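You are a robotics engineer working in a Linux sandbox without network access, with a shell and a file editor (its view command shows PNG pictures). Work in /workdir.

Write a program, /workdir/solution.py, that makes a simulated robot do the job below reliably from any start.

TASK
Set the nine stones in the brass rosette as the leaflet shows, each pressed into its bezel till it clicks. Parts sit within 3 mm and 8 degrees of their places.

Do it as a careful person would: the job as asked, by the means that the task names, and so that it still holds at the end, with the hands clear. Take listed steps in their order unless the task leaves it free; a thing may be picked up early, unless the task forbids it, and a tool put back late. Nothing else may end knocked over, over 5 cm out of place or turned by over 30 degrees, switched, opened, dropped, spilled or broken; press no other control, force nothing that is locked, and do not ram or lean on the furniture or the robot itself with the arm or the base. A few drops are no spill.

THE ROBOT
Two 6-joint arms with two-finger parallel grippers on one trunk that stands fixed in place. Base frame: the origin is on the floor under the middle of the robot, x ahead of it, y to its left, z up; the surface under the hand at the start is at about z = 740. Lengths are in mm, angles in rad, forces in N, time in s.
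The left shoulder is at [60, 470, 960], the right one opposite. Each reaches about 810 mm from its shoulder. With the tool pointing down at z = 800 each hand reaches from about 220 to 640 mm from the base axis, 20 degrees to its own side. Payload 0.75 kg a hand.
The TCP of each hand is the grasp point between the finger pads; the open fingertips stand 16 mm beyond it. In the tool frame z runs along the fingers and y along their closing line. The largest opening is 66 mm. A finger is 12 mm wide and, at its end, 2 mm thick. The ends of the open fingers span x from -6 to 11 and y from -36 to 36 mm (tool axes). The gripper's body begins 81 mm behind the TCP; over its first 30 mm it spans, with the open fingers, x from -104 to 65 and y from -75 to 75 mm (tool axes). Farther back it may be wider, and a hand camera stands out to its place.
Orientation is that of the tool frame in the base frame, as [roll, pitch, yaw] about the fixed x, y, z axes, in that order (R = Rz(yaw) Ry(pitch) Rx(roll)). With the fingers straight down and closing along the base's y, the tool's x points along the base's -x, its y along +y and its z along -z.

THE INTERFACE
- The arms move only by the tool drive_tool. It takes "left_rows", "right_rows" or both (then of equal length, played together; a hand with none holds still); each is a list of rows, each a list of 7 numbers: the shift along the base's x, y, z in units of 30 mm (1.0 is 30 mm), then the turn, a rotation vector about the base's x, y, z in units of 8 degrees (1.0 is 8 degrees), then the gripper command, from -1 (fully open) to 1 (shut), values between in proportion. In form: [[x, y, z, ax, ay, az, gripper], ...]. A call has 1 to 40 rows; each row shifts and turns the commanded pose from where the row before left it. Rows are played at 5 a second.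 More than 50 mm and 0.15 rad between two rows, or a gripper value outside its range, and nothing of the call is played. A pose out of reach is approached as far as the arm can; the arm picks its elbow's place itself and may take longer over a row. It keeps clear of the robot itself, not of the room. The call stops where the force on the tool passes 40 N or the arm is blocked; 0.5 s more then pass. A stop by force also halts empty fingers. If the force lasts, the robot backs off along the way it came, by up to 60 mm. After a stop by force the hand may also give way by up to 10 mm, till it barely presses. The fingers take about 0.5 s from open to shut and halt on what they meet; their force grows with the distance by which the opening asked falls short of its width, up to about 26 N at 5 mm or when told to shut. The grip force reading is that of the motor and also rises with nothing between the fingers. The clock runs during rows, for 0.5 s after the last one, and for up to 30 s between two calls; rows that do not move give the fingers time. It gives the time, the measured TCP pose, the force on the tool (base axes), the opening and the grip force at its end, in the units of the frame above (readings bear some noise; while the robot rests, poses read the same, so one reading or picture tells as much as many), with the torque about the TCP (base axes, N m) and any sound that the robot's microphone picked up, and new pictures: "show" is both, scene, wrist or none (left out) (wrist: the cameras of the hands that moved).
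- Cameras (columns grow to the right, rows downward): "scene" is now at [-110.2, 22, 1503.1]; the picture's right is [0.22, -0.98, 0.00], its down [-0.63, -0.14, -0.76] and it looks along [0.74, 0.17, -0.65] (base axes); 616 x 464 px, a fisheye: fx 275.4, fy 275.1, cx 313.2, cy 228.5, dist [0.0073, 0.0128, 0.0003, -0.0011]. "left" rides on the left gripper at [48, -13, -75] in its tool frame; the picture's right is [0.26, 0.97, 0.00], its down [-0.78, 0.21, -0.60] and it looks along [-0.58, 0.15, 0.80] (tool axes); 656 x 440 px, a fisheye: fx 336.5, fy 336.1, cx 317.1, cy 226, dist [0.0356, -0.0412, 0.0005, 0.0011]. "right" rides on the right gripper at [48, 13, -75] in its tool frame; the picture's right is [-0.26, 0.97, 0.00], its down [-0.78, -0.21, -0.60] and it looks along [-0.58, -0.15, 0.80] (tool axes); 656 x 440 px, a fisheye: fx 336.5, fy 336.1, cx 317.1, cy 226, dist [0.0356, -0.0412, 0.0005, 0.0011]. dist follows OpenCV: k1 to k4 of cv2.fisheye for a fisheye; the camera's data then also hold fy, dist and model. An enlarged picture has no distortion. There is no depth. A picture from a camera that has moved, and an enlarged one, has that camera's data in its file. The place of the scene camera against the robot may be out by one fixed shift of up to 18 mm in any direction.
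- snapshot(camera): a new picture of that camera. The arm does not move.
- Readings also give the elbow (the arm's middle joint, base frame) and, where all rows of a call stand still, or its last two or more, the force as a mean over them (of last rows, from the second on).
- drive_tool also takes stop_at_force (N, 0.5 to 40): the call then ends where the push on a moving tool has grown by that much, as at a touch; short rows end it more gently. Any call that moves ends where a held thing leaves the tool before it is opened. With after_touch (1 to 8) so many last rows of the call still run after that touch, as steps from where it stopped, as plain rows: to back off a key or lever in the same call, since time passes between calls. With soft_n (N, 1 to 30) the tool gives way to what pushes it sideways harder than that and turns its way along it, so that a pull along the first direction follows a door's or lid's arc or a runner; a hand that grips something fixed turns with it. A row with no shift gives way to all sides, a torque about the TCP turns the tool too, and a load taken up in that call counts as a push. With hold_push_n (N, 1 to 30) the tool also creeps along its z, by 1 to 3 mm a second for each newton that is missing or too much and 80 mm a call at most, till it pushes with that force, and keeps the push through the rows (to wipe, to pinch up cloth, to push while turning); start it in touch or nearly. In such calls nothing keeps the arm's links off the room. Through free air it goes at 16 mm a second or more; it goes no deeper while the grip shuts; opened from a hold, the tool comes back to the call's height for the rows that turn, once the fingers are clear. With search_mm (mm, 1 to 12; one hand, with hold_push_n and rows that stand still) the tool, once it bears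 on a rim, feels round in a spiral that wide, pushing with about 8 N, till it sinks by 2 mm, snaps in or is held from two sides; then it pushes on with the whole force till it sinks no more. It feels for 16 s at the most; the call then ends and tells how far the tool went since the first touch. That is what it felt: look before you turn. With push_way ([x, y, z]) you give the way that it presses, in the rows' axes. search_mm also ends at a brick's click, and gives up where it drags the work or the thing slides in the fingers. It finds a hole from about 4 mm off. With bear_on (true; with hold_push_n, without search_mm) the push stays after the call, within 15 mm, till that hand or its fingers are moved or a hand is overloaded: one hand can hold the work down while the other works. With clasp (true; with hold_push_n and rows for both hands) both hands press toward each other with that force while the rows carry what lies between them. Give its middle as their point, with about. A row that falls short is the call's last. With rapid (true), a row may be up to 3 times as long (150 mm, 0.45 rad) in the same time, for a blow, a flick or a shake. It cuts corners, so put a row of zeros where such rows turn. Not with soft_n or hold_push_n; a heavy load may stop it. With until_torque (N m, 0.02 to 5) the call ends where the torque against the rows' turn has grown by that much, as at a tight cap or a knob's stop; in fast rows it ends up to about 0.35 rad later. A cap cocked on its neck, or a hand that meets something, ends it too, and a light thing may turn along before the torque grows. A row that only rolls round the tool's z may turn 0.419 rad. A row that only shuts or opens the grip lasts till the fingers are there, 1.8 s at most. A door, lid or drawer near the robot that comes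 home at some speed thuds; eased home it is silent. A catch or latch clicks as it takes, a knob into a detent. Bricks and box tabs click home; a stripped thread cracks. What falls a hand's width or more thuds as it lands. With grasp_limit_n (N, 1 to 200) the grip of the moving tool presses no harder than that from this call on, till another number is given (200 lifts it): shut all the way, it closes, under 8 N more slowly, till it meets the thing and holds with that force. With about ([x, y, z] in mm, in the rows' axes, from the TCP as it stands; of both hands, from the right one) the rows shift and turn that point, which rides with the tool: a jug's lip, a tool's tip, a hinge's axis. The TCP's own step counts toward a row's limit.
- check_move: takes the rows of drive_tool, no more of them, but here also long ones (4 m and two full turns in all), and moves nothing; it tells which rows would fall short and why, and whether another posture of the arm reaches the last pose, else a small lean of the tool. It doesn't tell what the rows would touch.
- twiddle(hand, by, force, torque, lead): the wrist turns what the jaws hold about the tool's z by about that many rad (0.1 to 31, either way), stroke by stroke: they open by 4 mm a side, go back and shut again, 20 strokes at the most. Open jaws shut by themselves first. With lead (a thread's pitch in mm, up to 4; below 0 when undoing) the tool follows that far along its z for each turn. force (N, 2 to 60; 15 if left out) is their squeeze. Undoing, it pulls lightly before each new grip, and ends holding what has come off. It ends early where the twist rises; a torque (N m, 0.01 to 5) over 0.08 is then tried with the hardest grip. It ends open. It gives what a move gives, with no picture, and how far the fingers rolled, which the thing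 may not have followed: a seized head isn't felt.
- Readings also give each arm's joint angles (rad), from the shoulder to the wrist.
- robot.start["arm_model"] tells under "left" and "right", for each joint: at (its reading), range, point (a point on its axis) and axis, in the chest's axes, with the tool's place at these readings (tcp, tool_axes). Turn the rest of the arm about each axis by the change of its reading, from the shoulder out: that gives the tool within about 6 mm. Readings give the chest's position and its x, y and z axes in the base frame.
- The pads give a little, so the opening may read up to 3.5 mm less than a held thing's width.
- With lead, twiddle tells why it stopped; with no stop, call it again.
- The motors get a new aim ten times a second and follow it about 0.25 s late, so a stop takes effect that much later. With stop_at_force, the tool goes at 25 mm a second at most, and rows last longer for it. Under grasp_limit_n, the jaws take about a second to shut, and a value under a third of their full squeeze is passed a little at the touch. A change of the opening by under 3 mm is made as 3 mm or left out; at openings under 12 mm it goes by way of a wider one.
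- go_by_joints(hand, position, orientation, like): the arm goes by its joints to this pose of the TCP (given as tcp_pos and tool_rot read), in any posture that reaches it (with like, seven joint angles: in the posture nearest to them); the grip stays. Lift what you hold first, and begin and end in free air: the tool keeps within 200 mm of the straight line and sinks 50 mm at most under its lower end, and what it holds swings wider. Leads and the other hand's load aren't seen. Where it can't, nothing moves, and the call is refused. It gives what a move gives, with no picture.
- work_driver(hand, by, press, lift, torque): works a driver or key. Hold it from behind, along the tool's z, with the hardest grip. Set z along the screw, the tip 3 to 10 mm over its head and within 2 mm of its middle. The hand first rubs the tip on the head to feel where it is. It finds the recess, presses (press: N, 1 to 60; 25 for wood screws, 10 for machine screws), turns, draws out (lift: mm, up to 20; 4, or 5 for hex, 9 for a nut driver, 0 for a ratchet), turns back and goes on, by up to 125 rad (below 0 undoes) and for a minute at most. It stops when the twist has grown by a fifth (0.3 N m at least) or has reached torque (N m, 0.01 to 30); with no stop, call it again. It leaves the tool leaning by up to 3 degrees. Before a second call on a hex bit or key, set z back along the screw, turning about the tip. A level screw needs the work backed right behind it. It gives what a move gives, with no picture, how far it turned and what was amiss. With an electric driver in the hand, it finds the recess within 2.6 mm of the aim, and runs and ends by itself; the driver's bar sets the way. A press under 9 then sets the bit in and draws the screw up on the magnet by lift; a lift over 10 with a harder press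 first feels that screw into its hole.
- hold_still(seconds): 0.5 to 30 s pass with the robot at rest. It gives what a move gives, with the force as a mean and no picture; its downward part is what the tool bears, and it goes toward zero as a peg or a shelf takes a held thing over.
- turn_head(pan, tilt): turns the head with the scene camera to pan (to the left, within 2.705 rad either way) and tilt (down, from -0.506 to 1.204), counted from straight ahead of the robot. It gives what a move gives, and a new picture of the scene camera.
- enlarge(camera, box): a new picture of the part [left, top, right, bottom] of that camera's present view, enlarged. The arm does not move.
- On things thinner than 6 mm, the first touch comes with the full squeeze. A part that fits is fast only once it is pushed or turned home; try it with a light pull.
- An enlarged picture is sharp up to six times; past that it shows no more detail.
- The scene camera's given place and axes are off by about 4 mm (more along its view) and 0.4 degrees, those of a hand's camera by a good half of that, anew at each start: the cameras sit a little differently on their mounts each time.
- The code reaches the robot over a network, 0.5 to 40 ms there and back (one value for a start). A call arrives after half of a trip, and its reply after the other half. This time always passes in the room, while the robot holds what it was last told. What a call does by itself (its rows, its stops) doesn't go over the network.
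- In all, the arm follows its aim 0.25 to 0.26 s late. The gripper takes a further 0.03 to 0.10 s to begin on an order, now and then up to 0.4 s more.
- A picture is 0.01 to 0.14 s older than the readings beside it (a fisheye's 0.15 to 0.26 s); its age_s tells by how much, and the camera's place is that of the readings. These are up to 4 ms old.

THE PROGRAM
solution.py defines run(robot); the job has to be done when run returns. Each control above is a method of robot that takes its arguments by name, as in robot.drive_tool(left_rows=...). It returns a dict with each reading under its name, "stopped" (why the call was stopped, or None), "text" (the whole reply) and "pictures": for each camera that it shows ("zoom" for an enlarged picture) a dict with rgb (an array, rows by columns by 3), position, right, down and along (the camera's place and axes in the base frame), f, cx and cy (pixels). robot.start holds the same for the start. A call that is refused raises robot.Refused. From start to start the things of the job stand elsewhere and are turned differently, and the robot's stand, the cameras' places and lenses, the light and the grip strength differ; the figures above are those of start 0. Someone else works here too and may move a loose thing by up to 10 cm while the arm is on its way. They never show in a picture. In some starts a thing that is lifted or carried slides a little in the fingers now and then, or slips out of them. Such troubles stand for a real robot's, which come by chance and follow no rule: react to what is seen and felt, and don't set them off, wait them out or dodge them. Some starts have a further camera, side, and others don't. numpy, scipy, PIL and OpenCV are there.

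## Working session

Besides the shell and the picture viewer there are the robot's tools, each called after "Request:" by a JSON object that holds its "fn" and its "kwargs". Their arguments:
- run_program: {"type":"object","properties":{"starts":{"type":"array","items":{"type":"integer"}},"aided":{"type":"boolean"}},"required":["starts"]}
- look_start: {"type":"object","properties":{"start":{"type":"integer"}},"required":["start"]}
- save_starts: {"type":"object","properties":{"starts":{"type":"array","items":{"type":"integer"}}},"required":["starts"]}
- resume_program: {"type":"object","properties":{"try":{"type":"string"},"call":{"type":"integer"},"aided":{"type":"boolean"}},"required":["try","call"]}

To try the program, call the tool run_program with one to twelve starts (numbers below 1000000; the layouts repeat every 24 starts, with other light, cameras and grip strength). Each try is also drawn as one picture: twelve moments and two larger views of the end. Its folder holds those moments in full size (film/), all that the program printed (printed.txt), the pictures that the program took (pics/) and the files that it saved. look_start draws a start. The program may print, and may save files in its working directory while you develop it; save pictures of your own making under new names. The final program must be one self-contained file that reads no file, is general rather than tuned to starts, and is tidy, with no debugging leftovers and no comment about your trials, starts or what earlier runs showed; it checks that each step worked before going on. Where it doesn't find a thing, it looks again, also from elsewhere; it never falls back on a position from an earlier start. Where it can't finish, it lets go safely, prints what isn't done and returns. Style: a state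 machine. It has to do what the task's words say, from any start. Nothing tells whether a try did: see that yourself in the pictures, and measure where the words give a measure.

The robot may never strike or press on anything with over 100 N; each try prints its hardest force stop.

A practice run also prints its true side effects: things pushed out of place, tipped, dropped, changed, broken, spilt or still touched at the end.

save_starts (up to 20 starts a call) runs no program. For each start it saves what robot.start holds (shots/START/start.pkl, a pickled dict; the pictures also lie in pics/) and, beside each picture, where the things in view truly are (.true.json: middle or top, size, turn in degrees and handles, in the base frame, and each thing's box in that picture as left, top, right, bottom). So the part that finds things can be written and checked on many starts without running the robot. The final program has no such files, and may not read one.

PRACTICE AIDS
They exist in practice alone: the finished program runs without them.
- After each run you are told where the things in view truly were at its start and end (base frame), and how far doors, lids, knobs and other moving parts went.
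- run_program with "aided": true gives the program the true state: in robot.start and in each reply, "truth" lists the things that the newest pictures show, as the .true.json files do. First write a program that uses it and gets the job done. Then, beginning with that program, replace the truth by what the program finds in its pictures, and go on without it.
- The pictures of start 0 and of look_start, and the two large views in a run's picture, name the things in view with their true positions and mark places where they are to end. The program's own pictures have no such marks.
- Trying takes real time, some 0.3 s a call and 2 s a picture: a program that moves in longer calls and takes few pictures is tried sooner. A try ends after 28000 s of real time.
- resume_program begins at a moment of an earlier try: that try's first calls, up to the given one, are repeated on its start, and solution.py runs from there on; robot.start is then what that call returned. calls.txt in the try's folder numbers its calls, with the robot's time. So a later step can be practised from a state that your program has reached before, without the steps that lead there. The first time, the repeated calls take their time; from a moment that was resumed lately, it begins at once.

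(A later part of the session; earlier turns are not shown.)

```bash
cd /workdir && cat dev/p6.py | sed -n 1,420p
```

```text
# ---------------------------------------------------------------- the job

OVER_RIM = RIM_TOP - SEAT_FLOOR + 1.5   # of a stone over its seat, where it has to be lined up
IN_BEZEL = 2.6                          # a stone that rests higher over its seat is caught on the rim
HALO = 1.1                              # by which its blurred edges make a stone seem higher than it is
STRIDE = 35.0                           # by which the rosette is slid between two looks
PATIENCE = 100                          # states that may pass with no further stone set
GRACE = 30                              # further states for sliding the rosette home, and again for letting go


class State(Enum):
    SURVEY = auto()     # park the arms and look over the table
    CALIBRATE = auto()  # learn from views of the rosette how an arm's readings are off
    DECIDE = auto()     # choose the next step from what was seen
    SEARCH = auto()     # look for a missing stone with the hands' cameras
    SLIDE = auto()      # slide the rosette to the workplace, or back
    SHIFT = auto()      # move a stone off the rosette, out of its way, or into the worker's reach
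    TIP = auto()        # turn a stone that has toppled
    PICK = auto()       # take the next stone
    INSERT = auto()     # lower it into its bezel and let go
    PRESS = auto()      # press it home
    RECOVER = auto()    # let go safely after a setback
    FINISH = auto()
    END = auto()


@dataclass
class Load:
    """A stone between the fingers."""
    pose: np.ndarray        # in the hand's frame
    look: Fit               # its last fit in that frame, at the depth that its size suggests
    taken_at: np.ndarray    # the hand's pose as it took it


class Job:
    def __init__(self, robot):
        self.robot = robot
        self.arms = [Arm(robot, side) for side in ("left", "right")]
        self.scene = Scene(robot)
        self.worker = None      # the arm that sets the stones
        self.workplace = None
        self.home = None        # where the rosette lay at first
        self.stone = None       # the one being dealt with
        self.load = None
        self.rosette = None     # as a hand's camera has last seen it
        self.goal = None        # of a slide
        self.nudges = 0         # short slides that bring the rosette home
        self.patience = PATIENCE

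    def run(self):
        steps = {State.SURVEY: self.survey, State.CALIBRATE: self.calibrate, State.DECIDE: self.decide,
                 State.SEARCH: self.search, State.SLIDE: self.slide, State.SHIFT: self.shift,
                 State.TIP: self.tip, State.PICK: self.pick, State.INSERT: self.insert, State.PRESS: self.press,
                 State.RECOVER: self.recover, State.FINISH: self.finish}
        state = State.SURVEY
        while state is not State.END:
            dbg('==', state.name, self.stone and self.stone.name)  #dbg
            try:
                state = steps[state]()
            except (Setback, self.robot.Refused, cv2.error, np.linalg.LinAlgError) as trouble:
                print("Setback:", trouble)
                dbg('SETBACK', trouble)  #dbg
                state = State.RECOVER if self.patience > -2 * GRACE else State.FINISH
            self.patience -= 1

    # States

    def survey(self):
        for arm in self.arms:
            arm.park()
        expected = self.scene.rosette
        self.scene.survey()
        for arm in self.arms:
            arm.confirm(expected is None or apart(expected, self.scene.rosette)[0] < 4)
        return State.DECIDE

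    def calibrate(self):
        arm = next(arm for arm in self.arms if not arm.calibrated)
        self.rosette = self.scene.rosette
        for hand in filter(arm.reaches, plan_views(arm, self.scene, self.rosette[:2, 3], 5)):
            arm.move(hand)
            self.see_rosette(arm, arm.look(), FAR)
        arm.find_reach(self.rosette[:2, 3])
        arm.calibrated = True
        return State.SURVEY

    def decide(self):
        scene = self.scene
        if self.patience < -GRACE:
            return State.FINISH
        if not all(arm.calibrated for arm in self.arms):
            return State.CALIBRATE
        if self.home is None:
            self.home = scene.rosette
            self.worker, self.workplace = plan_workplace(self.arms, scene)
            dbg('worker', self.worker.side, self.workplace, scene.leaflet[:2, 3])  #dbg
        if len(scene.filled) == len(STONES) or self.patience < 0:
            distance, turn = apart(scene.rosette, self.home)
            if distance + SEAT_RING * turn < max(2.4, 0.7 * self.nudges) or in_the_way(scene, self.home[:2, 3]):
                return State.FINISH
            self.nudges += distance < 15
            self.goal = self.home
            return State.SLIDE
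        if length(scene.rosette[:2, 3] - self.workplace) > 10:
            blocking = in_the_way(scene, self.workplace)
            if blocking:
                self.stone = blocking[0]
                return State.SHIFT
            self.goal = on_table(self.workplace, yaw_of(self.home))
            return State.SLIDE
        self.workplace = scene.rosette[:2, 3]
        self.stone = STONES[len(scene.filled)]
        if self.stone not in scene.loose:
            return State.SEARCH
        if scene.on_rosette(scene.loose[self.stone][:2, 3]):
            return State.SHIFT
        if scene.shapes[self.stone] is not self.stone:
            return State.TIP
        return State.PICK if plan_setting(self.worker, scene, self.stone) else State.SHIFT

    def search(self):
        scene = self.scene
        scene.doubtful.add(self.stone)
        for arm in sorted(self.arms, key=lambda arm: arm is not self.worker):
            arm.opening = FULL_OPENING
            found = []
            for hand in plan_search(arm, scene):
                arm.move(hand)
                found += scene.find_strays(self.stone, arm.look(), arm.fingers)
                if any(fit.share > 0.7 for _, fit in found):
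                    break
            arm.park()
            if found:
                shape, fit = max(found, key=lambda match: match[1].share)
                scene.note(self.stone, shape, fit.pose)
                return State.DECIDE
        self.patience -= PATIENCE // 4
        raise Setback("the %s isn't to be seen" % self.stone.name)

    def slide(self):
        arm, scene = self.worker, self.scene
        grip, end = plan_slide(arm, scene, self.goal)
        dbg('slide', arm.side, 'lean', tilt_of(grip) / DEG, scene.rosette[:2, 3], end[:2, 3])  #dbg
        arm.opening = 58.0
        self.rosette = scene.rosette
        arm.move(arm.over(self.rosette @ grip, HOVER))
        self.see_rosette(arm, arm.look(), FAR)
        arm.move(arm.over(self.rosette @ grip, 24))
        arm.approach(self.rosette @ grip)
        dbg('at grip', arm.miss(self.rosette @ grip), arm.force)  #dbg
        arm.set_opening(0)
        dbg('gripped', arm.width, arm.force)  #dbg
        if not 40 < arm.width < 47:
            raise Setback("the fingers missed the rosette's middle bezel")
        level = arm.hand[2, 3]
        try:
            self.drag(arm, end)
        finally:    # a hand that has lifted the rosette sets it down before it lets go
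            arm.slacken()
            if arm.hand[2, 3] > level + 4:
                dbg('lower', arm.hand[2, 3] - level)  #dbg
                arm.push(-UP - 0.4 * arm.outward(arm.hand), 7, 12)
                dbg('lowered', arm.hand[2, 3] - level, arm.force)  #dbg
        self.let_go(arm)
        return State.SURVEY

    def shift(self):
        stone, scene = self.stone, self.scene
        plan = plan_shift(self.arms, scene, stone, free_spots(self.worker, scene, stone, self.workplace))
        if plan is None:
            raise Setback("neither hand can take the %s" % stone.name)
        arm, grasp, spot = plan
        dbg('shift', arm.side, tilt_of(grasp.hand) / DEG, spot)  #dbg
        self.take(arm, grasp)
        self.put_down(arm, set_down_pose(arm, arm.hand, scene.shapes[stone], self.load.pose, spot))
        self.let_go(arm)
        return State.SURVEY

    def tip(self):
        stone, scene = self.stone, self.scene
        plan = plan_tipping(self.arms, scene, stone, free_spots(self.worker, scene, stone, self.workplace))
        if plan is None:
            return State.SHIFT
        arm, grasp, end = plan
        dbg('tip', arm.side, tilt_of(grasp.hand) / DEG, end[:3, 3], arm.joints_for(end))  #dbg
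        self.take(arm, grasp)
        lowest = apply(end @ self.load.pose, scene.shapes[stone].corners)[:, 2].min()
        arm.rise(75)
        arm.move(raised(end, 70), step=25)
        self.put_down(arm, raised(end, TABLE - lowest))
        scene.shapes[stone] = stone
        scene.upended.discard(stone)
        self.let_go(arm)
        return State.SURVEY

    def pick(self):
        arm = self.worker
        self.take(arm, plan_setting(arm, self.scene, self.stone))
        self.see_load(arm, arm.look())
        return State.INSERT

    def insert(self):
        arm, stone, load = self.worker, self.stone, self.load
        self.rosette = self.scene.rosette
        seat = stone.seat @ turned(seat_turn(arm, self.rosette, stone, load.pose)[1])

        def over_seat(height):
            return raised(self.rosette @ seat, height) @ invert(load.pose)

        def offset():
            return invert(self.rosette @ seat) @ arm.hand @ load.pose

        def watch(sight):
            view = arm.look()
            self.see_load(arm, view)
            self.see_rosette(arm, view, sight)

        arm.clicked = False
        arm.move(over_seat(CARRY - SEAT_FLOOR), step=25)
        watch(NEAR)
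        for leeway in (0.0, 0.2, 0.35, 0.45):
            arm.move(arm.over(over_seat(OVER_RIM), 32))
            arm.move(arm.over(over_seat(OVER_RIM), 19))
            arm.approach(over_seat(OVER_RIM), 7)
            watch(CLOSE)
            arm.approach(over_seat(OVER_RIM))
            dbg('OFFSET', to_vector(offset()) * MD, 'overhang', stone.overhang(offset()), arm.force)  #dbg
            if stone.overhang(offset()) > 1.1:
                continue
            arm.approach(over_seat(-3))
            dbg('BLIND', to_vector(offset()) * MD, 'overhang', stone.overhang(offset()), arm.force)  #dbg
            self.see_rosette(arm, arm.look(), CLOSE)
            dbg('OFFSET', to_vector(offset()) * MD, 'overhang', stone.overhang(offset()), arm.force)  #dbg
            if arm.clicked or offset()[2, 3] < IN_BEZEL + leeway and stone.overhang(offset()) < 1.7:
                self.let_go(arm)
                return State.PRESS
        raise Setback("the %s doesn't go into its bezel" % stone.name)

    def press(self):
        arm, stone = self.worker, self.stone
        self.see_rosette(arm, arm.look(), CLOSE)
        top = frame(apply(self.rosette @ stone.seat, CROWN * UP), about_z(yaw_of(arm.hand)))
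        arm.set_opening(0)
        arm.move(arm.over(raised(top, 3), 16))
        arm.approach(raised(top, 3))
        arm.approach(raised(top, -4))
        dbg('touch', arm.miss(top))  #dbg
        if abs(arm.miss(top)[2]) > IN_BEZEL + 0.5:
            raise Setback("the %s doesn't lie in its bezel" % stone.name)
        for force in (12, 17, 22, 26, 30, 30):
            heard = arm.clicked
            arm.push(-UP - 0.4 * arm.outward(top), force, 6)
            dbg('press', force, arm.miss(top), arm.force, arm.clicked)  #dbg
            if heard or length(arm.miss(top)) > 6:
                break
        else:
            self.scene.upended.add(stone)
        arm.move(raised(top, 40))
        if not arm.clicked:
            raise Setback("the %s hasn't clicked" % stone.name)
        self.count_click()
        return State.SURVEY

    def recover(self):
        if self.stone not in self.scene.loose:
            self.scene.doubtful.add(self.stone)
        for arm in [arm for arm in self.arms if not arm.parked]:
            if self.load and arm.width > 8 and not arm.clicked:
                self.put_back(arm)
            self.let_go(arm)
            arm.park()
        if self.worker and self.worker.clicked:
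            self.count_click()
        return State.SURVEY

    def finish(self):
        left = [stone.name for stone in STONES if stone not in self.scene.filled]
        print("Not set: %s." % ", ".join(left) if left else "All nine stones have clicked in.")
        if self.home is not None:
            print("The rosette lies %.0f mm from where it lay at first." % apart(self.scene.rosette, self.home)[0])
        return State.END

    # Steps that the states share

    def count_click(self):
        self.scene.filled.append(self.stone)
        self.worker.clicked = False
        self.patience = PATIENCE

    def see_rosette(self, arm, view, sight):
        """Finds the rosette in a hand's view.  Unless that is a close one, the arm learns from it."""
        filled, solids = self.scene.filled, arm.fingers
        if self.load:
            solids.append((arm.hand @ self.load.pose, self.stone.corners))
        fit = fit_rosette(view, self.rosette, sight, 5 if sight is FAR else 3, filled, solids)
        if fit.share < 0.55:
            scope = (40, 14 * DEG, (-24, -12, 0, 12, 24)) if sight is FAR else (16, 4 * DEG)
            other = fit_rosette(view, search_rosette(view, self.rosette, *scope), sight, 5, filled, solids)
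            fit = other if other.share > fit.share else fit
        dbg('  rosette', fit.share, fit.count, to_vector(invert(self.rosette) @ fit.pose) * MD)  #dbg
        keep('rosette', view, guess=self.rosette, pose=fit.pose, share=fit.share, filled=len(filled), solids=solids, sight=sight)  #dbg
        if fit.share < 0.4 or fit.count < 50:
            raise Setback("the rosette isn't where it was")
        self.rosette = fit.pose
        if sight is not CLOSE:
            tilt = 0.004 if sight is FAR else 0.05
            self.rosette = arm.learn(view, fit.pose, self.scene.rosette, (1, 1, 0.6, tilt, tilt, 0.005)) @ fit.pose

    def see_load(self, arm, view):
        """Checks that the stone still sits in the fingers as it did, and follows its creep."""
        load = self.load
        fit = fit_stone(view, self.stone, arm.hand @ load.look.pose, GRIPPED, 0.8)
        dbg('  held', fit.share, to_vector(invert(arm.hand @ load.look.pose) @ fit.pose) * MD, arm.width)  #dbg
        keep('held', view, stone=self.stone.name, guess=arm.hand @ load.look.pose, pose=fit.pose, share=fit.share, hand=arm.hand, width=arm.width)  #dbg
        fit.pose = invert(arm.hand) @ fit.pose
        if arm.width < 8 or fit.share < 0.65 * load.look.share or apart(fit.pose, load.look.pose)[0] > 0.55:
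            raise Setback("the %s has slid in the fingers" % self.stone.name)
        load.pose, load.look = load.pose @ invert(load.look.pose) @ fit.pose, fit

    def drag(self, arm, end):
        """Draws the gripped rosette over the table, steered by the scene camera since the arm gives way.

        An arm that pushes outward also bears down, which would work the rim out of the fingers.
        So the hand aims higher as it feels that, and stops for a new grip if the rim has crept.
        """
        scene, goal = self.scene, arm.hand
        course = end[:3, 3] - scene.rosette[:3, 3]
        gripped = invert(scene.rosette) @ arm.hand
        ease = 6 * max(0.0, course @ arm.outward(goal) / max(length(course), 1))
        for _ in range(int(length(course) / STRIDE) + 10):
            rest = end[:3, 3] - scene.rosette[:3, 3]
            turn = wrap(yaw_of(end) - yaw_of(scene.rosette))
            crept = apart(scene.rosette @ gripped, arm.hand)[0]
            if length(rest) < 1 and abs(turn) < DEG or rest @ course < 0 or crept > 4.8:
                break
            start, before = goal, arm.hand
            step = 0.9 * rest * min(1, STRIDE / length(rest)) + ease * UP
            goal = frame(start[:3, 3] + step, about_z(0.6 * turn) @ start[:3, :3])
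            arm.move(goal, step=12, free=False, start=start)
            dbg('slid', arm.miss(goal), arm.force, arm.width, 'ease', ease, 'crept', crept, 'z', arm.hand[2, 3])  #dbg
            if arm.width < 40 or apart(arm.hand, goal)[0] > 28:
                raise Setback("the rosette doesn't follow the hand")
            ease = np.clip(min(0.6 * arm.force[2], 14 - arm.miss(goal)[2]), 0, 4)
            scene.follow_rosette(-arm.miss(before))

    def take(self, arm, grasp):
        """Picks the stone up, from the table or from where it has strayed on the rosette."""
        stone, scene = self.stone, self.scene
        shape = scene.shapes[stone]
        known = pose = scene.loose.pop(stone)
        scene.tried[stone].append(grasp.grip)
        astray = scene.on_rosette(known[:2, 3])
        standing = shape is stone and not astray
        place = invert(known) @ grasp.hand
        dbg('take', arm.side, 'risk', grasp.grip.risk, 'width', grasp.grip.width, 'q', arm.joints_for(grasp.hand))  #dbg
        arm.opening = open_for(grasp.grip)
        for height, shift, turn in ((HOVER, 25, np.pi), (22, 6, 10 * DEG)):
            arm.move(arm.over(pose @ place, height))
            view = arm.look()
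            if height == HOVER and not astray:
                shown, fit = scene.search(view, stone, pose, shift, STANDING)
            else:
                shown, fit = shape, search_stone(view, shape, pose, shift, ASKEW if astray else STANDING, turn)
            dbg('  stone', fit.share, fit.count, to_vector(invert(pose) @ fit.pose) * MD, ([stone] + stone.toppled).index(shown))  #dbg
            keep('stone', view, stone=stone.name, shape=([stone] + stone.toppled).index(shown), guess=pose, pose=fit.pose, share=fit.share)  #dbg
            if fit.share < (0.55 if standing else 0.35):
                raise Setback("the %s isn't where it was" % stone.name)
            seen = fit.pose
            if shown is not shape or apart(seen, pose)[0] > 12 or apart(seen, pose)[1] > 15 * DEG:
                scene.note(stone, shown, seen)
                if shown is stone:
                    scene.doubtful.discard(stone)
                raise Setback("the %s doesn't lie as it seemed to" % stone.name)
            if height == HOVER and standing:
                seen = arm.learn(view, seen, raised(known, HALO), (2, 2, 1, 1, 1, 1)) @ seen
            bias = seen[2, 3] - known[2, 3]
            pose = upright(view.lowered(seen, bias))
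        arm.approach(pose @ place)
        if arm.miss(pose @ place)[2] > 1.3:     # fingertips this low would come to stand on the bezel's rim
            dbg('again', arm.miss(pose @ place))  #dbg
            arm.move(arm.over(pose @ place, 35))
            arm.move(arm.over(pose @ place, 22))
            arm.approach(pose @ place)
        dbg('at grip', arm.miss(pose @ place), arm.force)  #dbg
        self.load = Load(invert(arm.hand) @ pose, fit, arm.hand)
        arm.set_opening(0)
        dbg('gripped', arm.width, 'of', grasp.grip.width, arm.force)  #dbg
        if astray and arm.clicked:
            raise Setback("the %s has clicked in under the fingers" % stone.name)
        if abs(arm.width + 1 - grasp.grip.width) > (4 if standing else 8):
            raise Setback("the fingers haven't got the %s" % stone.name)
        if standing:
            view = arm.look()
            fit = search_stone(view, stone, view.lowered(pose, -bias), 4, PINCHED, 15 * DEG)
            dbg('  first', fit.share, to_vector(invert(view.lowered(pose, -bias)) @ fit.pose) * MD)  #dbg
            keep('first', view, stone=stone.name, guess=view.lowered(pose, -bias), pose=fit.pose, share=fit.share, hand=arm.hand)  #dbg
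            if fit.share < 0.45:
                raise Setback("the %s sits awry in the fingers" % stone.name)
            # The arm's readings and the stone's size in the picture tell its height about equally well.
            self.load.pose = invert(arm.hand) @ view.lowered(fit.pose, (fit.pose[2, 3] - known[2, 3] + HALO) / 2)
            self.load.look = Fit(invert(arm.hand) @ fit.pose, fit.share, fit.count)
        arm.move(lifted(arm.hand, CARRY), step=20)

    def put_down(self, arm, hand):
        arm.move(lifted(hand, CARRY), step=25)
        arm.move(lifted(hand, 12))
        arm.approach(raised(hand, -5))
        dbg('down', arm.miss(hand), arm.force)  #dbg

    def put_back(self, arm):
        """Stands the held stone where it was taken or, once that has failed too, on what is below it."""
        hand, self.load.taken_at = self.load.taken_at, None
        if hand is None:
            arm.approach(raised(arm.hand, TABLE - arm.hand[2, 3]))
        else:
            arm.rise(CARRY + 15)
            self.put_down(arm, hand)
```

```bash
cd /workdir && sed -n 420,430p dev/p6.py && cat dev/p5.py
```

```text
    def let_go(self, arm):
        arm.set_opening(max(arm.opening, arm.width + 10))
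        self.load = None
        arm.rise(50)


def run(robot):
    Job(robot).run()


# ---------------------------------------------------------------- planning

LEANS = np.array([-12, 0, 8, 14, 20, 25, 30, 35, 40, 44, 48, 52]) * DEG
WORK_REACH = 495.0      # of the rosette's middle from the working arm's shoulder
PICK_REACH = 545.0      # of a stone that is laid ready for that arm
OPEN_TABLE = 320.0      # the x from which a stone lies well clear of the deck
HOVER = 45.0            # of the fingertips over a grip, for a look at it
CARRY = 29.0            # of a carried stone over the table
SPOTS = np.stack(np.meshgrid(np.arange(270, 641.0, 15), np.arange(-390, 391.0, 15)), -1).reshape(-1, 2)


def leaning(lean):
    """From an upright grip to the hand's frame, with the fingers pointing forward by `lean`."""
    return frame([3 * np.sin(lean), 0, 0], about_y(-lean))


def is_clear(arm, scene, hand, opening):
    """Whether the hand's body stays off the parts, the leaflet, which leans back, and the robot's deck."""
    for low in (corner[:2] for corner in apply(hand, HAND_BODY) if corner[2] < TABLE + 30):
        if scene.on_rosette(low) or any(length(low - pose[:2, 3]) < 55 for pose in scene.stones().values()):
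            return False
    body = apply(invert(scene.leaflet) @ hand, HAND_BODY)
    if np.any((body[:, 0] > 0.4 * body[:, 2] - 10) & (abs(body[:, 1]) < LEAFLET_WIDTH / 2 + 80)):
        return False
    corners = np.vstack([HAND_BODY, *(finger(opening, side, z) for side in (-1, 1) for z in range(15, 56, 5))])
    true, read = frame([DECK_EDGE - scene.deck, 0, 0]) @ hand, arm.tool_at(arm.joints_for(hand)) @ HAND
    x, _, z = np.r_[apply(true, corners), apply(read, corners)].T
    return not np.any((x < DECK_EDGE + 3) & (DECK_BOTTOM - 3 < z) & (z < DECK_TOP + 20))


def crowding(scene, stone, hand, opening):
    """By how much the open fingers come too near to other stones."""
    ends = apply(hand, np.r_[finger(opening, -1, 13), finger(opening, 1, 13)])[:, :2]
    gaps = [length(ends - pose[:2, 3]).min() - other.radius
            for other, pose in scene.stones().items() if other is not stone]
    return max(0.0, 5 - min(gaps, default=5))


def open_for(grip):
    return min(grip.width + 16, FULL_OPENING)


@dataclass
class Grasp:
    cost: float
    grip: Grip
    hand: np.ndarray


def plan_grasp(arm, scene, stone, grips, lean, extra=lambda hand: 0.0):
    """The cheapest way for this arm to take a stone by one of these grips at this lean, or None."""
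    options = []
    for grip in grips:
        hand = scene.loose[stone] @ grip.place @ leaning(lean)
        margin = min(arm.margin(hand), arm.margin(arm.over(hand, HOVER)) + 0.04)
        if margin > 0 and is_clear(arm, scene, hand, open_for(grip)):
            repeats = sum(apart(grip.place, tried.place)[1] < 25 * DEG for tried in scene.tried[stone])
            cost = (2 * grip.risk + 3 * max(0.0, 0.07 - margin) + 0.02 * abs(arm.joints_for(hand)[5])
                    + 0.2 * crowding(scene, stone, hand, open_for(grip)) + 0.05 * repeats + extra(hand))
            options.append(Grasp(cost, grip, hand))
    return min(options, key=lambda grasp: grasp.cost, default=None)


def seat_turn(arm, rosette, stone, held):
    """The turn, among those in which the stone fits its bezel, that suits the arm best, and its cost."""
    def cost(turn):
        hand = rosette @ stone.seat @ turned(turn) @ invert(held)
        return 0.03 * abs(arm.joints_for(hand)[5]) + (10 if arm.margin(hand) < 0.02 else 0)

    return min((cost(turn), turn) for turn in np.arange(stone.symmetry) * 2 * np.pi / stone.symmetry)


def plan_setting(arm, scene, stone):
    """A grasp from straight above with which the stone can also be put into its bezel, or None."""
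    grasp = plan_grasp(arm, scene, stone, [grip for grip in stone.grips if grip.risk < 0.16], 0.0,
                       lambda hand: seat_turn(arm, scene.rosette, stone, invert(hand) @ scene.loose[stone])[0])
    return grasp if grasp and grasp.cost < 5 else None


def track_gap(rosette, goal, spots):
    """How far these spots stay from the rosette, loop and all, as it slides straight to the goal."""
    loop = rosette[:2, 0] * 106
    return np.minimum(off_segment(spots, rosette[:2, 3], goal) - ROSETTE_RADIUS,
                      off_segment(spots, rosette[:2, 3] + loop, goal + loop) - 12)


def in_the_way(scene, goal):
    return [stone for stone, pose in scene.loose.items()
            if 0 < track_gap(scene.rosette, scene.rosette[:2, 3], pose[:2, 3])
            and track_gap(scene.rosette, goal, pose[:2, 3]) < stone.radius + 6]


def plan_workplace(arms, scene):
    """The arm that is to set the stones, and the spot where the rosette is to lie meanwhile."""
    options = []
    for arm in arms:
        passes = sum(arm.distance(pose[:2, 3]) > PICK_REACH + 30 for pose in scene.loose.values())
        for spot in [scene.rosette[:2, 3], *SPOTS]:
            if spot[0] > 345 and abs(spot[1]) < 330 and 380 < arm.distance(spot) <= WORK_REACH:
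                slide = length(spot - scene.rosette[:2, 3])
                options.append((slide + 40 * len(in_the_way(scene, spot)) + 25 * passes, arm, spot))
    return min(options, key=lambda option: option[0])[1:]


def set_down_pose(arm, hand, shape, held, spot):
    """The hand's pose that puts the held stone on this spot; a leaning hand faces away from its shoulder.

    A toppled stone is also turned, since it may have lain so that no hand could tip it.
    """
    stone = hand @ held
    heading = arm.bearing(stone[:2, 3]) if tilt_of(hand) < 4 * DEG else yaw_of(hand)
    twist = 0 if shape.fall is None else 70 * DEG
    return on_table(spot, yaw_of(stone) + arm.bearing(spot) - heading + twist) @ invert(held)


def free_spots(worker, scene, stone, workplace):
    """Where a stone can be laid off the rosette's track, as (cost, spot), the handiest for the worker first."""
    way = length(SPOTS - scene.loose[stone][:2, 3])
    others = [other[:2, 3] for name, other in scene.loose.items() if name is not stone]
    room = np.min([length(SPOTS - other) for other in others] + [np.full(len(SPOTS), 100.0)], 0)
    gap = track_gap(scene.rosette, workplace, SPOTS)
    beyond = np.maximum(worker.distance(SPOTS) - PICK_REACH, 0)
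    costs = (0.02 * beyond + 0.002 * way + 0.06 * np.maximum(OPEN_TABLE - SPOTS[:, 0], 0)
             + 0.01 * np.maximum(75 - room, 0) + 0.01 * np.maximum(55 - gap, 0))
    return [(costs[k], SPOTS[k]) for k in costs.argsort() if room[k] > 52 and gap[k] > 36 and way[k] > 25]


def plan_shift(arms, scene, stone, spots):
    """How to bring a stone to one of these spots, as (arm, grasp, spot), or None."""
    pose, shape, options = scene.loose[stone], scene.shapes[stone], []
    for arm in arms:
        for lean in LEANS:
            grasp = plan_grasp(arm, scene, stone, shape.grips + shape.short_grips, lean)
            if grasp is None:
                continue
            for cost, spot in spots:
                if arm.distance(spot) < 600 + 180 * lean:
                    end = set_down_pose(arm, grasp.hand, shape, invert(grasp.hand) @ pose, spot)
                    if arm.margin(end) > 0.03 and is_clear(arm, scene, end, open_for(grasp.grip)):
                        options.append((grasp.cost + cost + 0.5 * abs(lean), arm, grasp, spot))
                        break
    return min(options, key=lambda option: option[0])[1:] if options else None


def plan_tipping(arms, scene, stone, spots):
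    """How to tip a stone from its top onto a wall, or from a wall onto its bottom, or None.

    The hand takes it leaning back and lets go leaning forward.  Gives the arm, the grasp and that last pose.
    """
    shape, options = scene.shapes[stone], []
    for arm in arms:
        ends = (raised(on_table(spot, arm.bearing(spot) + heading), 6) @ leaning(LEANS[-1])
                for _, spot in spots if 330 < arm.distance(spot) < 470
                for heading in np.array([135, -135, 110, -110]) * DEG)
        end = next((end for end in ends if min(arm.margin(end), arm.margin(raised(end, 70))) > 0.08
                    and is_clear(arm, scene, end, FULL_OPENING)), None)
        for lean in np.array([-30] if shape.on_top else [-30, -12, -5]) * DEG:
            grips = []
            for grip in shape.tipping_grips:
                depth = min(7.0, grip.place[2, 3] + 5 * np.sin(lean))
                grips.append(replace(grip, place=grip.place @ frame([(depth - 3) * np.tan(lean), 0, -depth])))
            grasp = plan_grasp(arm, scene, stone, grips, lean)
            if grasp and end is not None:
                options.append((grasp.cost + abs(lean + 12 * DEG), arm, grasp, end))
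    return min(options, key=lambda option: option[0])[1:] if options else None


def plan_slide(arm, scene, goal):
    """A grip on the rosette's middle, and the farthest pose toward the goal that it can be slid to with it.

    The fingers take two flats of the sixteen-sided middle bezel, so that the rosette keeps its turn.
    """
    start = scene.rosette
    turn = wrap(yaw_of(goal) - yaw_of(start))
    grips = [frame([0, 0, PLATE_TOP + 0.8 + 5 * np.sin(abs(lean))], about_z(flat)) @ leaning(lean)
             for lean in LEANS for flat in (np.arange(16) + 0.5) * np.pi / 8]
    for share in (1, 0.8, 0.6, 0.4, 0.2):
        end = on_table(start[:2, 3] + share * (goal[:2, 3] - start[:2, 3]), yaw_of(start) + share * turn)
        options = []
        for grip in grips:
            margin = min(arm.margin(arm.over(pose @ grip, height)) for pose in (start, end) for height in (0, HOVER))
            if margin > 0 and all(is_clear(arm, scene, pose @ grip, 56) for pose in (start, end)):
                wrist = np.max([abs(arm.joints_for(pose @ grip)[[3, 5]]) for pose in (start, end)], 0)
                options.append((tilt_of(grip) + 8 * max(0.0, 0.08 - margin) + wrist @ [0.2, 0.02], grip))
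        if options:
            return min(options, key=lambda option: option[0])[1], end
    raise Setback("the rosette is out of the %s arm's reach" % arm.side)


def plan_views(arm, scene, spot, count, distances=(90, 130, 190)):
    """Poses, as unlike each other as may be, from which the hand's camera sees a spot on the table."""
    options = []
    for heading in arm.bearing(spot) + np.array([0, -35, 35, -70, 70]) * DEG:
        for lean in np.array([0, 15, 30]) * DEG:
            for distance in distances:
                axes = about_z(heading) @ about_y(-lean)
                eye = with_z(spot, TABLE) + (distance + 90) * axes @ about_y(-0.38)[:, 2]
                hand = frame(eye + axes @ [44.5, 0, -91], axes)
                if hand[2, 3] > TABLE + 65 and arm.margin(hand) > 0.1 and is_clear(arm, scene, hand, FULL_OPENING):
                    options.append(hand)
    chosen = options[:1]
    while 0 < len(chosen) < min(count, len(options)):
        taken = np.array([arm.joints_for(hand) for hand in chosen])
        chosen.append(max(options, key=lambda hand: length((arm.joints_for(hand) - taken) * [3, 2, 1, 1, 1, 1]).min()))
    return chosen


def plan_search(arm, scene):
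    """Poses from which the hand's camera sees the rosette, under the deck's edge, and the arm's side of the table."""
    ys = -arm.sense * np.array([0, 160, 320])
    views = plan_views(arm, scene, scene.rosette[:2, 3], 3, (130, 190))
    views += [raised(on_table((scene.deck + 50, y), np.pi), 75) @ leaning(40 * DEG) for y in ys]
    for spot in np.array([(x, y) for y in ys[::-1] for x in (300, 450, 600)]):
        views += plan_views(arm, scene, spot, 1, (190, 130))
    return [hand for hand in views if arm.reaches(hand) and is_clear(arm, scene, hand, FULL_OPENING)]
```

```bash
cd /workdir && cat dev/p3.py
```

```text
# ---------------------------------------------------------------- the arms

class Setback(Exception):
    """A step didn't work out; the program lets go, looks again and goes on from what it sees."""


UPPER_ARM, UPPER_BEND, FOREARM, WRIST = np.hypot(59.55, 300), np.arctan2(59.55, 300), 300.0, 199.8
HAND = frame([3.5, 0, 16], np.diag([-1.0, 1.0, -1.0]))  # in the tool's frame
HAND_BODY = np.vstack([with_z(mirrored((108, 75), (-15, 75), (-62, 15)), z) for z in (97, 112, 127)])
HAND_BOX = [150, 10, 490, 350]  # the part of a hand camera's picture that is enlarged
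JOINT_LOW = np.array([-3.0, -1.7, 0.4, -1.0, 0.16, -2.9])
JOINT_HIGH = np.array([3.0, 1.22, 2.9, 1.0, 2.1, 2.9])
FRICTION = np.array([1.8, 13, 6, 2, 3.5, 2]) / 1000  # how far a joint's aim leads it, to either side
DROOP = np.array([0, -20, -10, 0, 2, 0]) / 1000
LEVERS = np.array([500, 500, 400, 200, 200, 30])  # mm at the fingertips for each rad
FULL_OPENING = 66.0
CREEP = 0.4     # mm that a row with hold_push_n goes through free air, for each N
SLANT = 0.2     # of the line on which a hand comes in: mm toward the shoulder for each mm down
# Errors of the readings: joint offsets, sag of three joints, shift of the base, offset of the hand.
ERROR_SPREAD = np.r_[[0.04] * 6, [0.015] * 3, 12, 12, 5, [1.5] * 3, [0.005] * 3]


def lifted(hand, height):
    """A hand's pose raised, on a slant where it has to come out from under the deck."""
    out = np.clip(DECK_EDGE + 35 - hand[0, 3], 0, 0.8 * max(height, 0))
    return frame(hand[:3, 3] + [out, 0, height], hand[:3, :3])


class Arm:
    """One arm: where its hand truly is, and moves that make up for the friction in its joints."""

    def __init__(self, robot, side):
        self.robot, self.side = robot, side
        self.sense = -1 if side == "left" else 1
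        self.shoulder = np.array([60, -470.0 * self.sense, 960])
        self.errors = np.zeros(len(ERROR_SPREAD))
        self.sightings = []
        self.calibrated = False
        self.confirmed = self.errors, self.sightings, self.calibrated
        self.limits = JOINT_HIGH.copy()
        self.eye = None         # the camera in the hand's frame
        self.opening = FULL_OPENING
        self.droop = DROOP.copy()
        self.heading = np.zeros(6)  # the way each joint went last
        self.parked = False
        self.creeping = False
        self.clicked = False
        self.read(robot.start)
        self.aim = self.joints

    # Kinematics

    def tool_at(self, joints):
        waist = about_z(self.sense * joints[0])
        forearm = waist @ about_y(joints[1] + joints[2])
        axes = forearm @ about_z(self.sense * joints[3]) @ about_y(joints[4]) @ about_z(self.sense * joints[5])
        upper = waist @ about_y(joints[1] + UPPER_BEND)
        return frame(self.shoulder + UPPER_ARM * upper[:, 2] + FOREARM * forearm[:, 2] + WRIST * axes[:, 2], axes)

    def joints_for_tool(self, tool):
        wrist = tool[:3, 3] - WRIST * tool[:3, 2] - self.shoulder
        bend = np.arccos(np.clip((wrist @ wrist - UPPER_ARM ** 2 - FOREARM ** 2) / (2 * UPPER_ARM * FOREARM), -1, 1))
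        upper = (np.arctan2(length(wrist[:2]), wrist[2])
                 - np.arctan2(FOREARM * np.sin(bend), UPPER_ARM + FOREARM * np.cos(bend)))
        waist = np.arctan2(wrist[1], wrist[0])
        rest = (about_z(waist) @ about_y(upper + bend)).T @ tool[:3, :3]
        return np.array([self.sense * waist, upper - UPPER_BEND, bend + UPPER_BEND,
                         self.sense * np.arctan2(rest[1, 2], rest[0, 2]), np.arccos(np.clip(rest[2, 2], -1, 1)),
                         self.sense * np.arctan2(rest[2, 1], -rest[2, 0])])

    @staticmethod
    def misreading(joints, errors):
        pitches = np.cumsum(joints[[1, 2, 4]]) + [UPPER_BEND, 0, 0]
        overhang = np.cumsum((np.sin(pitches) * [UPPER_ARM, FOREARM, WRIST])[::-1])[::-1]
        result = errors[:6].copy()
        result[[1, 2, 4]] += errors[6:9] * (overhang - [500, 250, 0]) / 500
        return result

    def hand_at(self, joints, errors):
        tool = self.tool_at(joints + self.misreading(joints, errors))
        return frame(errors[9:12]) @ tool @ HAND @ from_vector(errors[12:])

    def joints_for(self, hand):
        """The joint readings at which the hand truly has this pose."""
        true = self.joints_for_tool(frame(-self.errors[9:12]) @ hand @ invert(HAND @ from_vector(self.errors[12:])))
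        return true - self.misreading(true - self.errors[:6], self.errors)

    def margin(self, hand):
        """How far the nearest joint stays from its limit at this pose; below 0 if it is out of reach."""
        joints = self.joints_for(hand)
        return min((joints - JOINT_LOW).min(), (self.limits - joints).min())

    def reaches(self, hand):
        return self.margin(hand) > -0.06

    def bearing(self, spot):
        way = spot[:2] - self.shoulder[:2]
        return np.arctan2(way[1], way[0])

    def distance(self, spots):
        return length(spots[..., :2] - self.shoulder[:2])

    @property
    def hand(self):
        return self.hand_at(self.joints, self.errors)

    @property
    def fingers(self):
        return [(self.hand, finger(self.width, side, 60)) for side in (-1, 1)]

    # Seeing and calibrating

    def look(self):
        if self.creeping:   # pictures are older than the readings beside them
            self.read(self.robot.hold_still(seconds=0.5))
        picture = self.robot.enlarge(camera=self.side, box=HAND_BOX)["pictures"]["zoom"]
        if self.eye is None:
            given = invert(self.tool_at(self.joints) @ HAND) @ camera_of(picture)
            fit = fit_fingers(View(picture, given), self.width)
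            dbg('fingers', self.side, fit.share, fit.pose[:3, 3])  #dbg
            if fit.share < 0.5:
                raise Setback("the %s hand's camera doesn't show its fingertips" % self.side)
            self.eye = invert(fit.pose) @ given
        return View(picture, self.hand @ self.eye)

    def learn(self, view, seen, known, spread):
        """Refits the arm's errors to one more sighting of a known frame; returns how that moves what was seen."""
        sighting = (self.joints, self.eye @ invert(view.camera) @ seen, invert(known), np.array(spread))
        apart = [old for old in self.sightings if abs(old[0] - self.joints).max() > 0.08]
        self.sightings = apart[-30:] + [sighting]

        def misfit(scaled):
            errors = scaled * ERROR_SPREAD
            return np.concatenate([scaled] + [to_vector(back @ self.hand_at(joints, errors) @ local) / sigma
                                              for joints, local, back, sigma in self.sightings])

        before = self.hand
        best = least_squares(misfit, self.errors / ERROR_SPREAD, loss="soft_l1", f_scale=2, max_nfev=12)
        self.errors = best.x * ERROR_SPREAD
        change = self.hand @ invert(before)
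        view.camera = change @ view.camera
        dbg('learn', self.side, 'before', to_vector(invert(known) @ seen) * MD, 'after', to_vector(invert(known) @ change @ seen) * MD)  #dbg
        return change

    def confirm(self, valid):
        """Keeps what was learnt since the last survey, or drops it because the rosette wasn't where it was thought."""
        if valid:
            self.confirmed = self.errors, self.sightings, self.calibrated
        self.errors, self.sightings, self.calibrated = self.confirmed

    # Moving

    def read(self, reply):
        side = self.side
        axes = Rotation.from_euler("xyz", reply[side + "_tool_rot"]).as_matrix()
        self.joints = self.joints_for_tool(frame(reply[side + "_tcp_pos"], axes))
        self.width = reply[side + "_width"]
        self.force = np.array(reply.get(side + "_mean force", reply[side + "_contact_force"]))
        self.clicked |= re.search(r"heard:.*(snap|click)", reply["text"]) is not None

    def play(self, aims, rest=2):
        """Sends the arm through these joint aims, one row each, and lets it come to rest."""
        grip = 1 - 2 * self.opening / FULL_OPENING
        tools = [self.tool_at(aim) for aim in (self.aim, *aims)]
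        rows = []
        for start, end in zip(tools, tools[1:]):
            shift = (end[:3, 3] - start[:3, 3]) / 30
            turn = to_vector(end @ invert(start))[3:] / (8 * DEG)
            parts = int(max(length(shift) / 1.6, length(turn) / 1.05)) + 1
            rows += [[*map(float, np.r_[shift, turn] / parts), grip]] * parts
        rows += [[0.0] * 6 + [grip]] * rest
        self.parked = self.creeping = False
        for first in range(0, len(rows), 40):
            reply = self.robot.drive_tool(**{self.side + "_rows": rows[first:first + 40]})
            self.read(reply)
            if reply["stopped"]:
                self.aim = self.joints
                raise Setback("the %s arm was stopped: %s" % (self.side, reply["stopped"]))
        if aims:
            self.aim = aims[-1]
        trace(self)  #dbg

    def way(self, first, goal, step):
        """Joint readings along a straight, gently begun and ended line from the first ones to the goal."""
        last = self.joints_for(goal)
        start = self.hand_at(first, self.errors)[:3, 3]
        count = int(1.5 * max(length(goal[:3, 3] - start) / step, abs(last - first).max() / 0.12)) + 1
        times = np.arange(1, count + 1) / count
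        way = []
        for share in times ** 2 * (3 - 2 * times):
            axes = self.hand_at(first + share * (last - first), self.errors)[:3, :3]
            way.append(self.joints_for(frame(start + share * (goal[:3, 3] - start), axes)))
        return way

    def move(self, goal, step=35, free=True, start=None):
        """Moves the hand to a pose.  In `free` air the miss teaches how far the joints droop.

        A hand that trails its last goal under a load keeps up the pull if that goal is given as `start`.
        """
        if free and not self.reaches(goal):
            raise Setback("a pose is out of the %s arm's reach" % self.side)
        aims, aim = [], self.aim
        reached = self.joints if start is None else self.joints_for(start)
        for joints in self.way(reached, goal, step):
            going = abs(joints - reached) * LEVERS > 0.12
            self.heading = np.where(going, np.sign(joints - reached), self.heading)
            aim = np.where(going, joints + self.droop + self.heading * FRICTION, aim)
            reached = np.where(going, joints, reached)
            aims.append(aim)
        moved = aim != self.aim
        self.goal = reached  #dbg
        self.play(aims)
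        if free:
            self.droop = np.where(moved, self.aim - self.joints - self.heading * FRICTION, self.droop)

    def miss(self, goal):
        return goal[:3, 3] - self.hand[:3, 3]

    def push(self, way, force, rows=1):
        """Lets the hand creep along a way till it bears with this force, or the rows are over."""
        hand, before = self.hand, self.joints
        start, end = (self.tool_at(self.joints_for(frame(hand[:3, 3] + shift, hand[:3, :3]))) for shift in (0, way))
        still = [0.0] * 6 + [1 - 2 * self.opening / FULL_OPENING]
        reply = self.robot.drive_tool(**{self.side + "_rows": [still] * rows}, hold_push_n=float(force),
                                      push_way=(end - start)[:3, 3].tolist())
        self.read(reply)
        self.creeping = True
        self.heading = np.where(abs(self.joints - before) > 0.002, np.sign(self.joints - before), self.heading)
        self.aim = self.joints + self.droop + self.heading * FRICTION

    def outward(self, pose):
        return about_z(self.bearing(pose[:2, 3]))[:, 0]

    def over(self, goal, height):
        """The pose at this height on the line along which `approach` comes down to the goal."""
        return frame(SLANT * np.clip(height - 1, 0, 20) * self.outward(goal)) @ lifted(goal, height)

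    def approach(self, goal, height=0.0):
        """Creeps down to a height over the goal, or till something holds the hand up.

        A joint that turns back throws the fingertips off by some mm.  On a steep line toward
        the shoulder none has to, and creeping is steadier than plain rows are.
        """
        outward = self.outward(goal)
        across = np.cross(UP, outward)
        held_up = 0.0
        while -self.miss(goal)[2] > height + 0.4:
            above = -self.miss(goal)[2]
            drop = min(above - height, np.clip(above / 3, 1.5, 3.5))
            miss = self.miss(self.over(goal, above - drop))
            way = (np.clip(0.9 * miss @ outward, -0.55 * drop, 0) * outward
                   + np.clip(0.9 * miss @ across, -drop, drop) * across - drop * UP)
            self.push(way, max(length(way) / CREEP, 1.5))
            dbg('   creep %.1f' % -self.miss(goal)[2], 'way', np.array([way @ outward, way @ across, way[2]]), 'off', -np.array([self.miss(goal) @ outward, self.miss(goal) @ across]), 'F', self.force)  #dbg
            held_up = held_up + max(drop, 1.5) if above + self.miss(goal)[2] < 0.3 * drop else 0.0
            if held_up > 4 and (self.force[2] > 5 or drop < 1) or held_up > 20:
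                break

    def find_reach(self, spot):
        """Stretches out toward a spot, with the hand folded back, to learn where the shoulder's range ends."""
        stretched = np.array([self.sense * self.bearing(spot), JOINT_HIGH[1] + 0.025, JOINT_LOW[2], 0, 2.05, 0])
        self.move(self.hand_at(stretched - [0, 0.15, 0, 0, 0, 0], self.errors))
        self.move(self.hand_at(stretched, self.errors), step=10, free=False)
        self.limits[1] = min(self.joints[1], JOINT_HIGH[1])
        dbg('reach', self.side, self.joints * 1000, self.hand[2, 3], self.force)  #dbg

    def slacken(self):
        """Stops pulling at what the fingers hold."""
        self.play([self.joints + self.droop + self.heading * FRICTION])

    def set_opening(self, opening):
        self.opening = float(np.clip(opening, 0, FULL_OPENING))
        self.play([], rest=4)

    def rise(self, height):
        """Goes up till the fingertips are this high over the table, drawing in if the arm is too short."""
        goal = lifted(self.hand, TABLE + height - self.hand[2, 3])
        while self.joints_for(goal)[2] < JOINT_LOW[2]:
            goal[:3, 3] -= 3 * self.outward(goal)
        if self.miss(goal)[2] > 10:
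            self.move(goal, step=20, free=False)

    def park(self):
        """Takes the hand out of the scene camera's way; going by joints also makes its aim known exactly."""
        if self.parked:
            return
        tool = frame([300, -450 * self.sense, 1000], HAND[:3, :3])
        self.rise(110)
        self.aim = self.joints_for_tool(tool)
        reply = self.robot.go_by_joints(hand=self.side, position=tool[:3, 3].tolist(), orientation=[np.pi, 0.0, np.pi],
                                        like=np.insert(self.aim, 2, 0).tolist())
        self.read(reply)
        self.droop = DROOP.copy()
        self.parked = True
```

```bash
cd /workdir && cat dev/sl.py; ls runs | tail -30; cat dev/hook.py
```

```text
import sys,glob,re,numpy as np
num=lambda l:[float(x) for x in re.findall(r'-?\d+\.?\d*',l)]
for pre in sys.argv[1:]:
  for d in sorted(glob.glob(f'runs/{pre}*')):
    S=[]
    for l in open(d+'/dbg.txt'):
        w=l.split()
        if w[1]=='slide': n=num(l); S.append([n[1],np.hypot(n[4]-n[2],n[5]-n[3]),0,0,0,0])
        if w[1]=='slid': n=num(l); s=S[-1]; s[2]=max(s[2],n[-1]-745); s[3]=max(s[3],np.linalg.norm(n[4:7])); s[4]=max(s[4],np.hypot(*n[1:3])); s[5]+=1
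    print(d[5:],' | '.join('L%.0f d%.0f z%.0f F%.0f m%.0f n%d'%tuple(s) for s in S))
043_start108
043_start109
043_start110
043_start111
043_start112
043_start113
043_start120
043_start121
043_start123
043_start124
043_start127
043_start128
044_start121
045_start121
046_start121
047_start121
048_start124
049_start121
050_start121
050_start122
050_start125
050_start126
050_start129
050_start130
050_start131
050_start132
050_start134
050_start136
050_start147
050_start151

import pickle, time, traceback
np.set_printoptions(precision=2, suppress=True, linewidth=200)
MD = np.array([1, 1, 1, 1 / DEG, 1 / DEG, 1 / DEG])
LOG, TRACE, KEEP, NCALL = [], [], [], [0]
OUT = []
def dbg(*a, level=1):
    OUT.append('%d %s' % (NCALL[0], ' '.join('%.2f' % v if isinstance(v, float) else str(v) for v in a)))
def trace(arm):
    TRACE.append(dict(call=NCALL[0], side=arm.side, aim=arm.aim.copy(), q=arm.joints.copy(), goal=getattr(arm, 'goal', None), heading=arm.heading.copy(), force=arm.force, width=arm.width, opening=arm.opening, errors=arm.errors.copy()))
def keep(kind, view, **kw):
    KEEP.append(dict(kind=kind, call=getattr(view, 'call', NCALL[0]), camera=view.camera.copy(), **kw))
class Rec:
    def __init__(s, robot): s._r = robot; s.start = robot.start; s.Refused = robot.Refused; LOG.append(('start', {}, s._strip(robot.start)))
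    def _strip(s, r): return {k: ({c: {a: b for a, b in p.items() if a != 'rgb'} for c, p in v.items()} if k == 'pictures' else v) for k, v in r.items()}
    def __getattr__(s, name):
        def f(**kw):
            r = getattr(s._r, name)(**kw); NCALL[0] += 1; LOG.append((name, kw, s._strip(r)))
            extra = [l for l in r.get('text', '').split('\n') if l and not l.startswith(('clock', 'left_', 'right_', 'chest', 'head', 'left joints', 'right joints', 'truth'))]
            if extra and name != 'enlarge': dbg('TEXT', str(extra)[:300])
            return r
        return f
_main = globals().get('run')
def run(robot):
    t0 = time.process_time()
    try: (globals().get('experiment') or _main)(Rec(robot))
    except Exception: print(traceback.format_exc()[-900:]); dbg(traceback.format_exc())
    finally:
        dbg('cpu', time.process_time() - t0)
        pickle.dump(dict(log=LOG, trace=TRACE, keep=KEEP), open('log.pkl', 'wb')); open('dbg.txt', 'w').write('\n'.join(OUT) + '\n')
```

```bash
cd /workdir && python3 dev/sl.py 050 043 | cut -c1-260; for d in runs/050*; do tail -1 $d/printed.txt; done | sort | uniq -c
```

```text
050_start121 L14 d128 z1 F11 m4 n4 | L14 d119 z1 F10 m7 n2 | L14 d68 z1 F12 m6 n2 | L14 d17 z1 F13 m6 n3
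050_start122 L8 d110 z2 F13 m12 n3 | L0 d27 z0 F10 m10 n4 | L8 d115 z1 F11 m11 n3 | L8 d34 z1 F13 m14 n3 | L8 d3 z1 F14 m17 n10 | L8 d9 z1 F18 m32 n5 | L8 d6 z1 F16 m28 n7
050_start125 L14 d165 z2 F12 m16 n6 | L14 d163 z2 F10 m17 n3 | L14 d88 z2 F10 m21 n3 | L14 d12 z1 F14 m20 n7 | L14 d3 z2 F13 m17 n10
050_start126 L0 d75 z0 F14 m15 n3 | L0 d75 z0 F14 m7 n4
050_start129 L8 d148 z2 F11 m14 n7 | L8 d143 z1 F11 m19 n5 | L8 d6 z1 F14 m24 n9 | L8 d26 z1 F12 m25 n3 | L8 d2 z1 F14 m5 n4
050_start130 L14 d135 z2 F11 m6 n5 | L14 d134 z2 F10 m11 n3 | L14 d53 z2 F12 m9 n2 | L14 d6 z2 F12 m6 n3 | L14 d6 z2 F11 m22 n7 | L14 d4 z2 F11 m19 n7 | L14 d3 z2 F12 m12 n6 | L14 d4 z2 F13 m18 n8
050_start131 L14 d145 z2 F12 m11 n4 | L0 d28 z1 F9 m14 n5 | L14 d146 z2 F10 m10 n2 | L14 d99 z1 F12 m10 n3 | L14 d18 z1 F13 m21 n10
050_start132 L8 d121 z1 F13 m5 n5 | L8 d123 z1 F14 m13 n4 | L8 d12 z1 F15 m11 n5 | L8 d12 z1 F20 m32 n3 | L8 d12 z1 F16 m31 n3 | L8 d12 z1 F12 m28 n5 | L8 d6 z1 F12 m23 n7 | L8 d11 z1 F20 m29 n3 | L8 d9 z1 F7 m8 n2
050_start134 L8 d118 z2 F11 m4 n6 | L8 d119 z1 F12 m10 n3 | L8 d40 z1 F11 m10 n6
050_start136 L8 d137 z1 F12 m5 n5 | L8 d138 z1 F10 m8 n2 | L8 d87 z1 F13 m14 n3 | L8 d7 z1 F15 m15 n8
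050_start147 L25 d199 z3 F12 m11 n7 | L25 d197 z3 F9 m11 n3 | L30 d115 z3 F10 m12 n2 | L30 d66 z3 F11 m17 n4
050_start151 L14 d130 z2 F11 m2 n6 | L14 d132 z2 F11 m7 n3 | L14 d49 z2 F13 m6 n3
043_start108 L8 d121 z1 F13 m15 n6 | L8 d125 z1 F11 m9 n2 | L8 d74 z1 F14 m19 n3 | L8 d7 z1 F15 m20 n6 | L8 d7 z1 F14 m28 n6 | L8 d6 z1 F13 m19 n6 | L14 d1 z2 F13 m9 n10
043_start109 L0 d122 z0 F12 m11 n5 | L0 d123 z1 F10 m12 n2 | L0 d74 z1 F12 m20 n4
043_start110 L8 d118 z2 F11 m6 n5 | L8 d120 z1 F12 m6 n3 | L8 d37 z1 F13 m5 n3
043_start111 L8 d109 z1 F12 m2 n5 | L8 d111 z1 F11 m7 n2 | L8 d60 z1 F14 m5 n2 | L8 d6 z1 F14 m6 n3
043_start112 L8 d124 z0 F12 m8 n2 | L0 d70 z0 F11 m6 n4 | L8 d127 z0 F10 m9 n2 | L8 d76 z0 F12 m15 n3 | L8 d6 z1 F13 m27 n8 | L8 d16 z1 F14 m16 n5
043_start113 L20 d146 z2 F12 m3 n3 | L0 d58 z0 F11 m4 n3 | L20 d146 z2 F10 m7 n2 | L20 d96 z2 F11 m7 n2 | L20 d45 z2 F13 m4 n2 | L20 d5 z2 F13 m5 n3
043_start120 L14 d121 z1 F11 m4 n6 | L14 d123 z1 F11 m8 n3 | L14 d39 z1 F13 m6 n3
043_start121 L8 d128 z0 F14 m2 n6 | L8 d130 z0 F11 m6 n2 | L8 d78 z0 F14 m7 n3 | L8 d5 z14 F22 m5 n3 | L14 d3 z1 F14 m4 n4
043_start123 L25 d199 z4 F12 m11 n7 | L25 d200 z3 F9 m12 n3 | L30 d121 z3 F11 m15 n3 | L30 d41 z3 F12 m22 n4
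043_start124 L25 d195 z3 F12 m4 n4 | L0 d79 z1 F11 m12 n7 | L25 d197 z3 F10 m7 n2 | L30 d148 z3 F9 m6 n1 | L30 d128 z3 F9 m5 n1 | L30 d106 z3 F10 m6 n1 | L30 d85 z3 F14 m7 n3 | L30 d7 z3 F14 m5 n3
043_start127 L14 d133 z2 F12 m4 n4 | L0 d15 z0 F10 m5 n5 | L14 d134 z2 F10 m6 n2 | L14 d83 z2 F12 m6 n2 | L14 d31 z2 F14 m6 n3
043_start128 L0 d122 z1 F12 m12 n5 | L0 d123 z0 F10 m14 n3 | L0 d44 z0 F12 m12 n3
      2 The rosette lies 0 mm from where it lay at first.
      8 The rosette lies 1 mm from where it lay at first.
      1 The rosette lies 2 mm from where it lay at first.
      1 The rosette lies 4 mm from where it lay at first.
```

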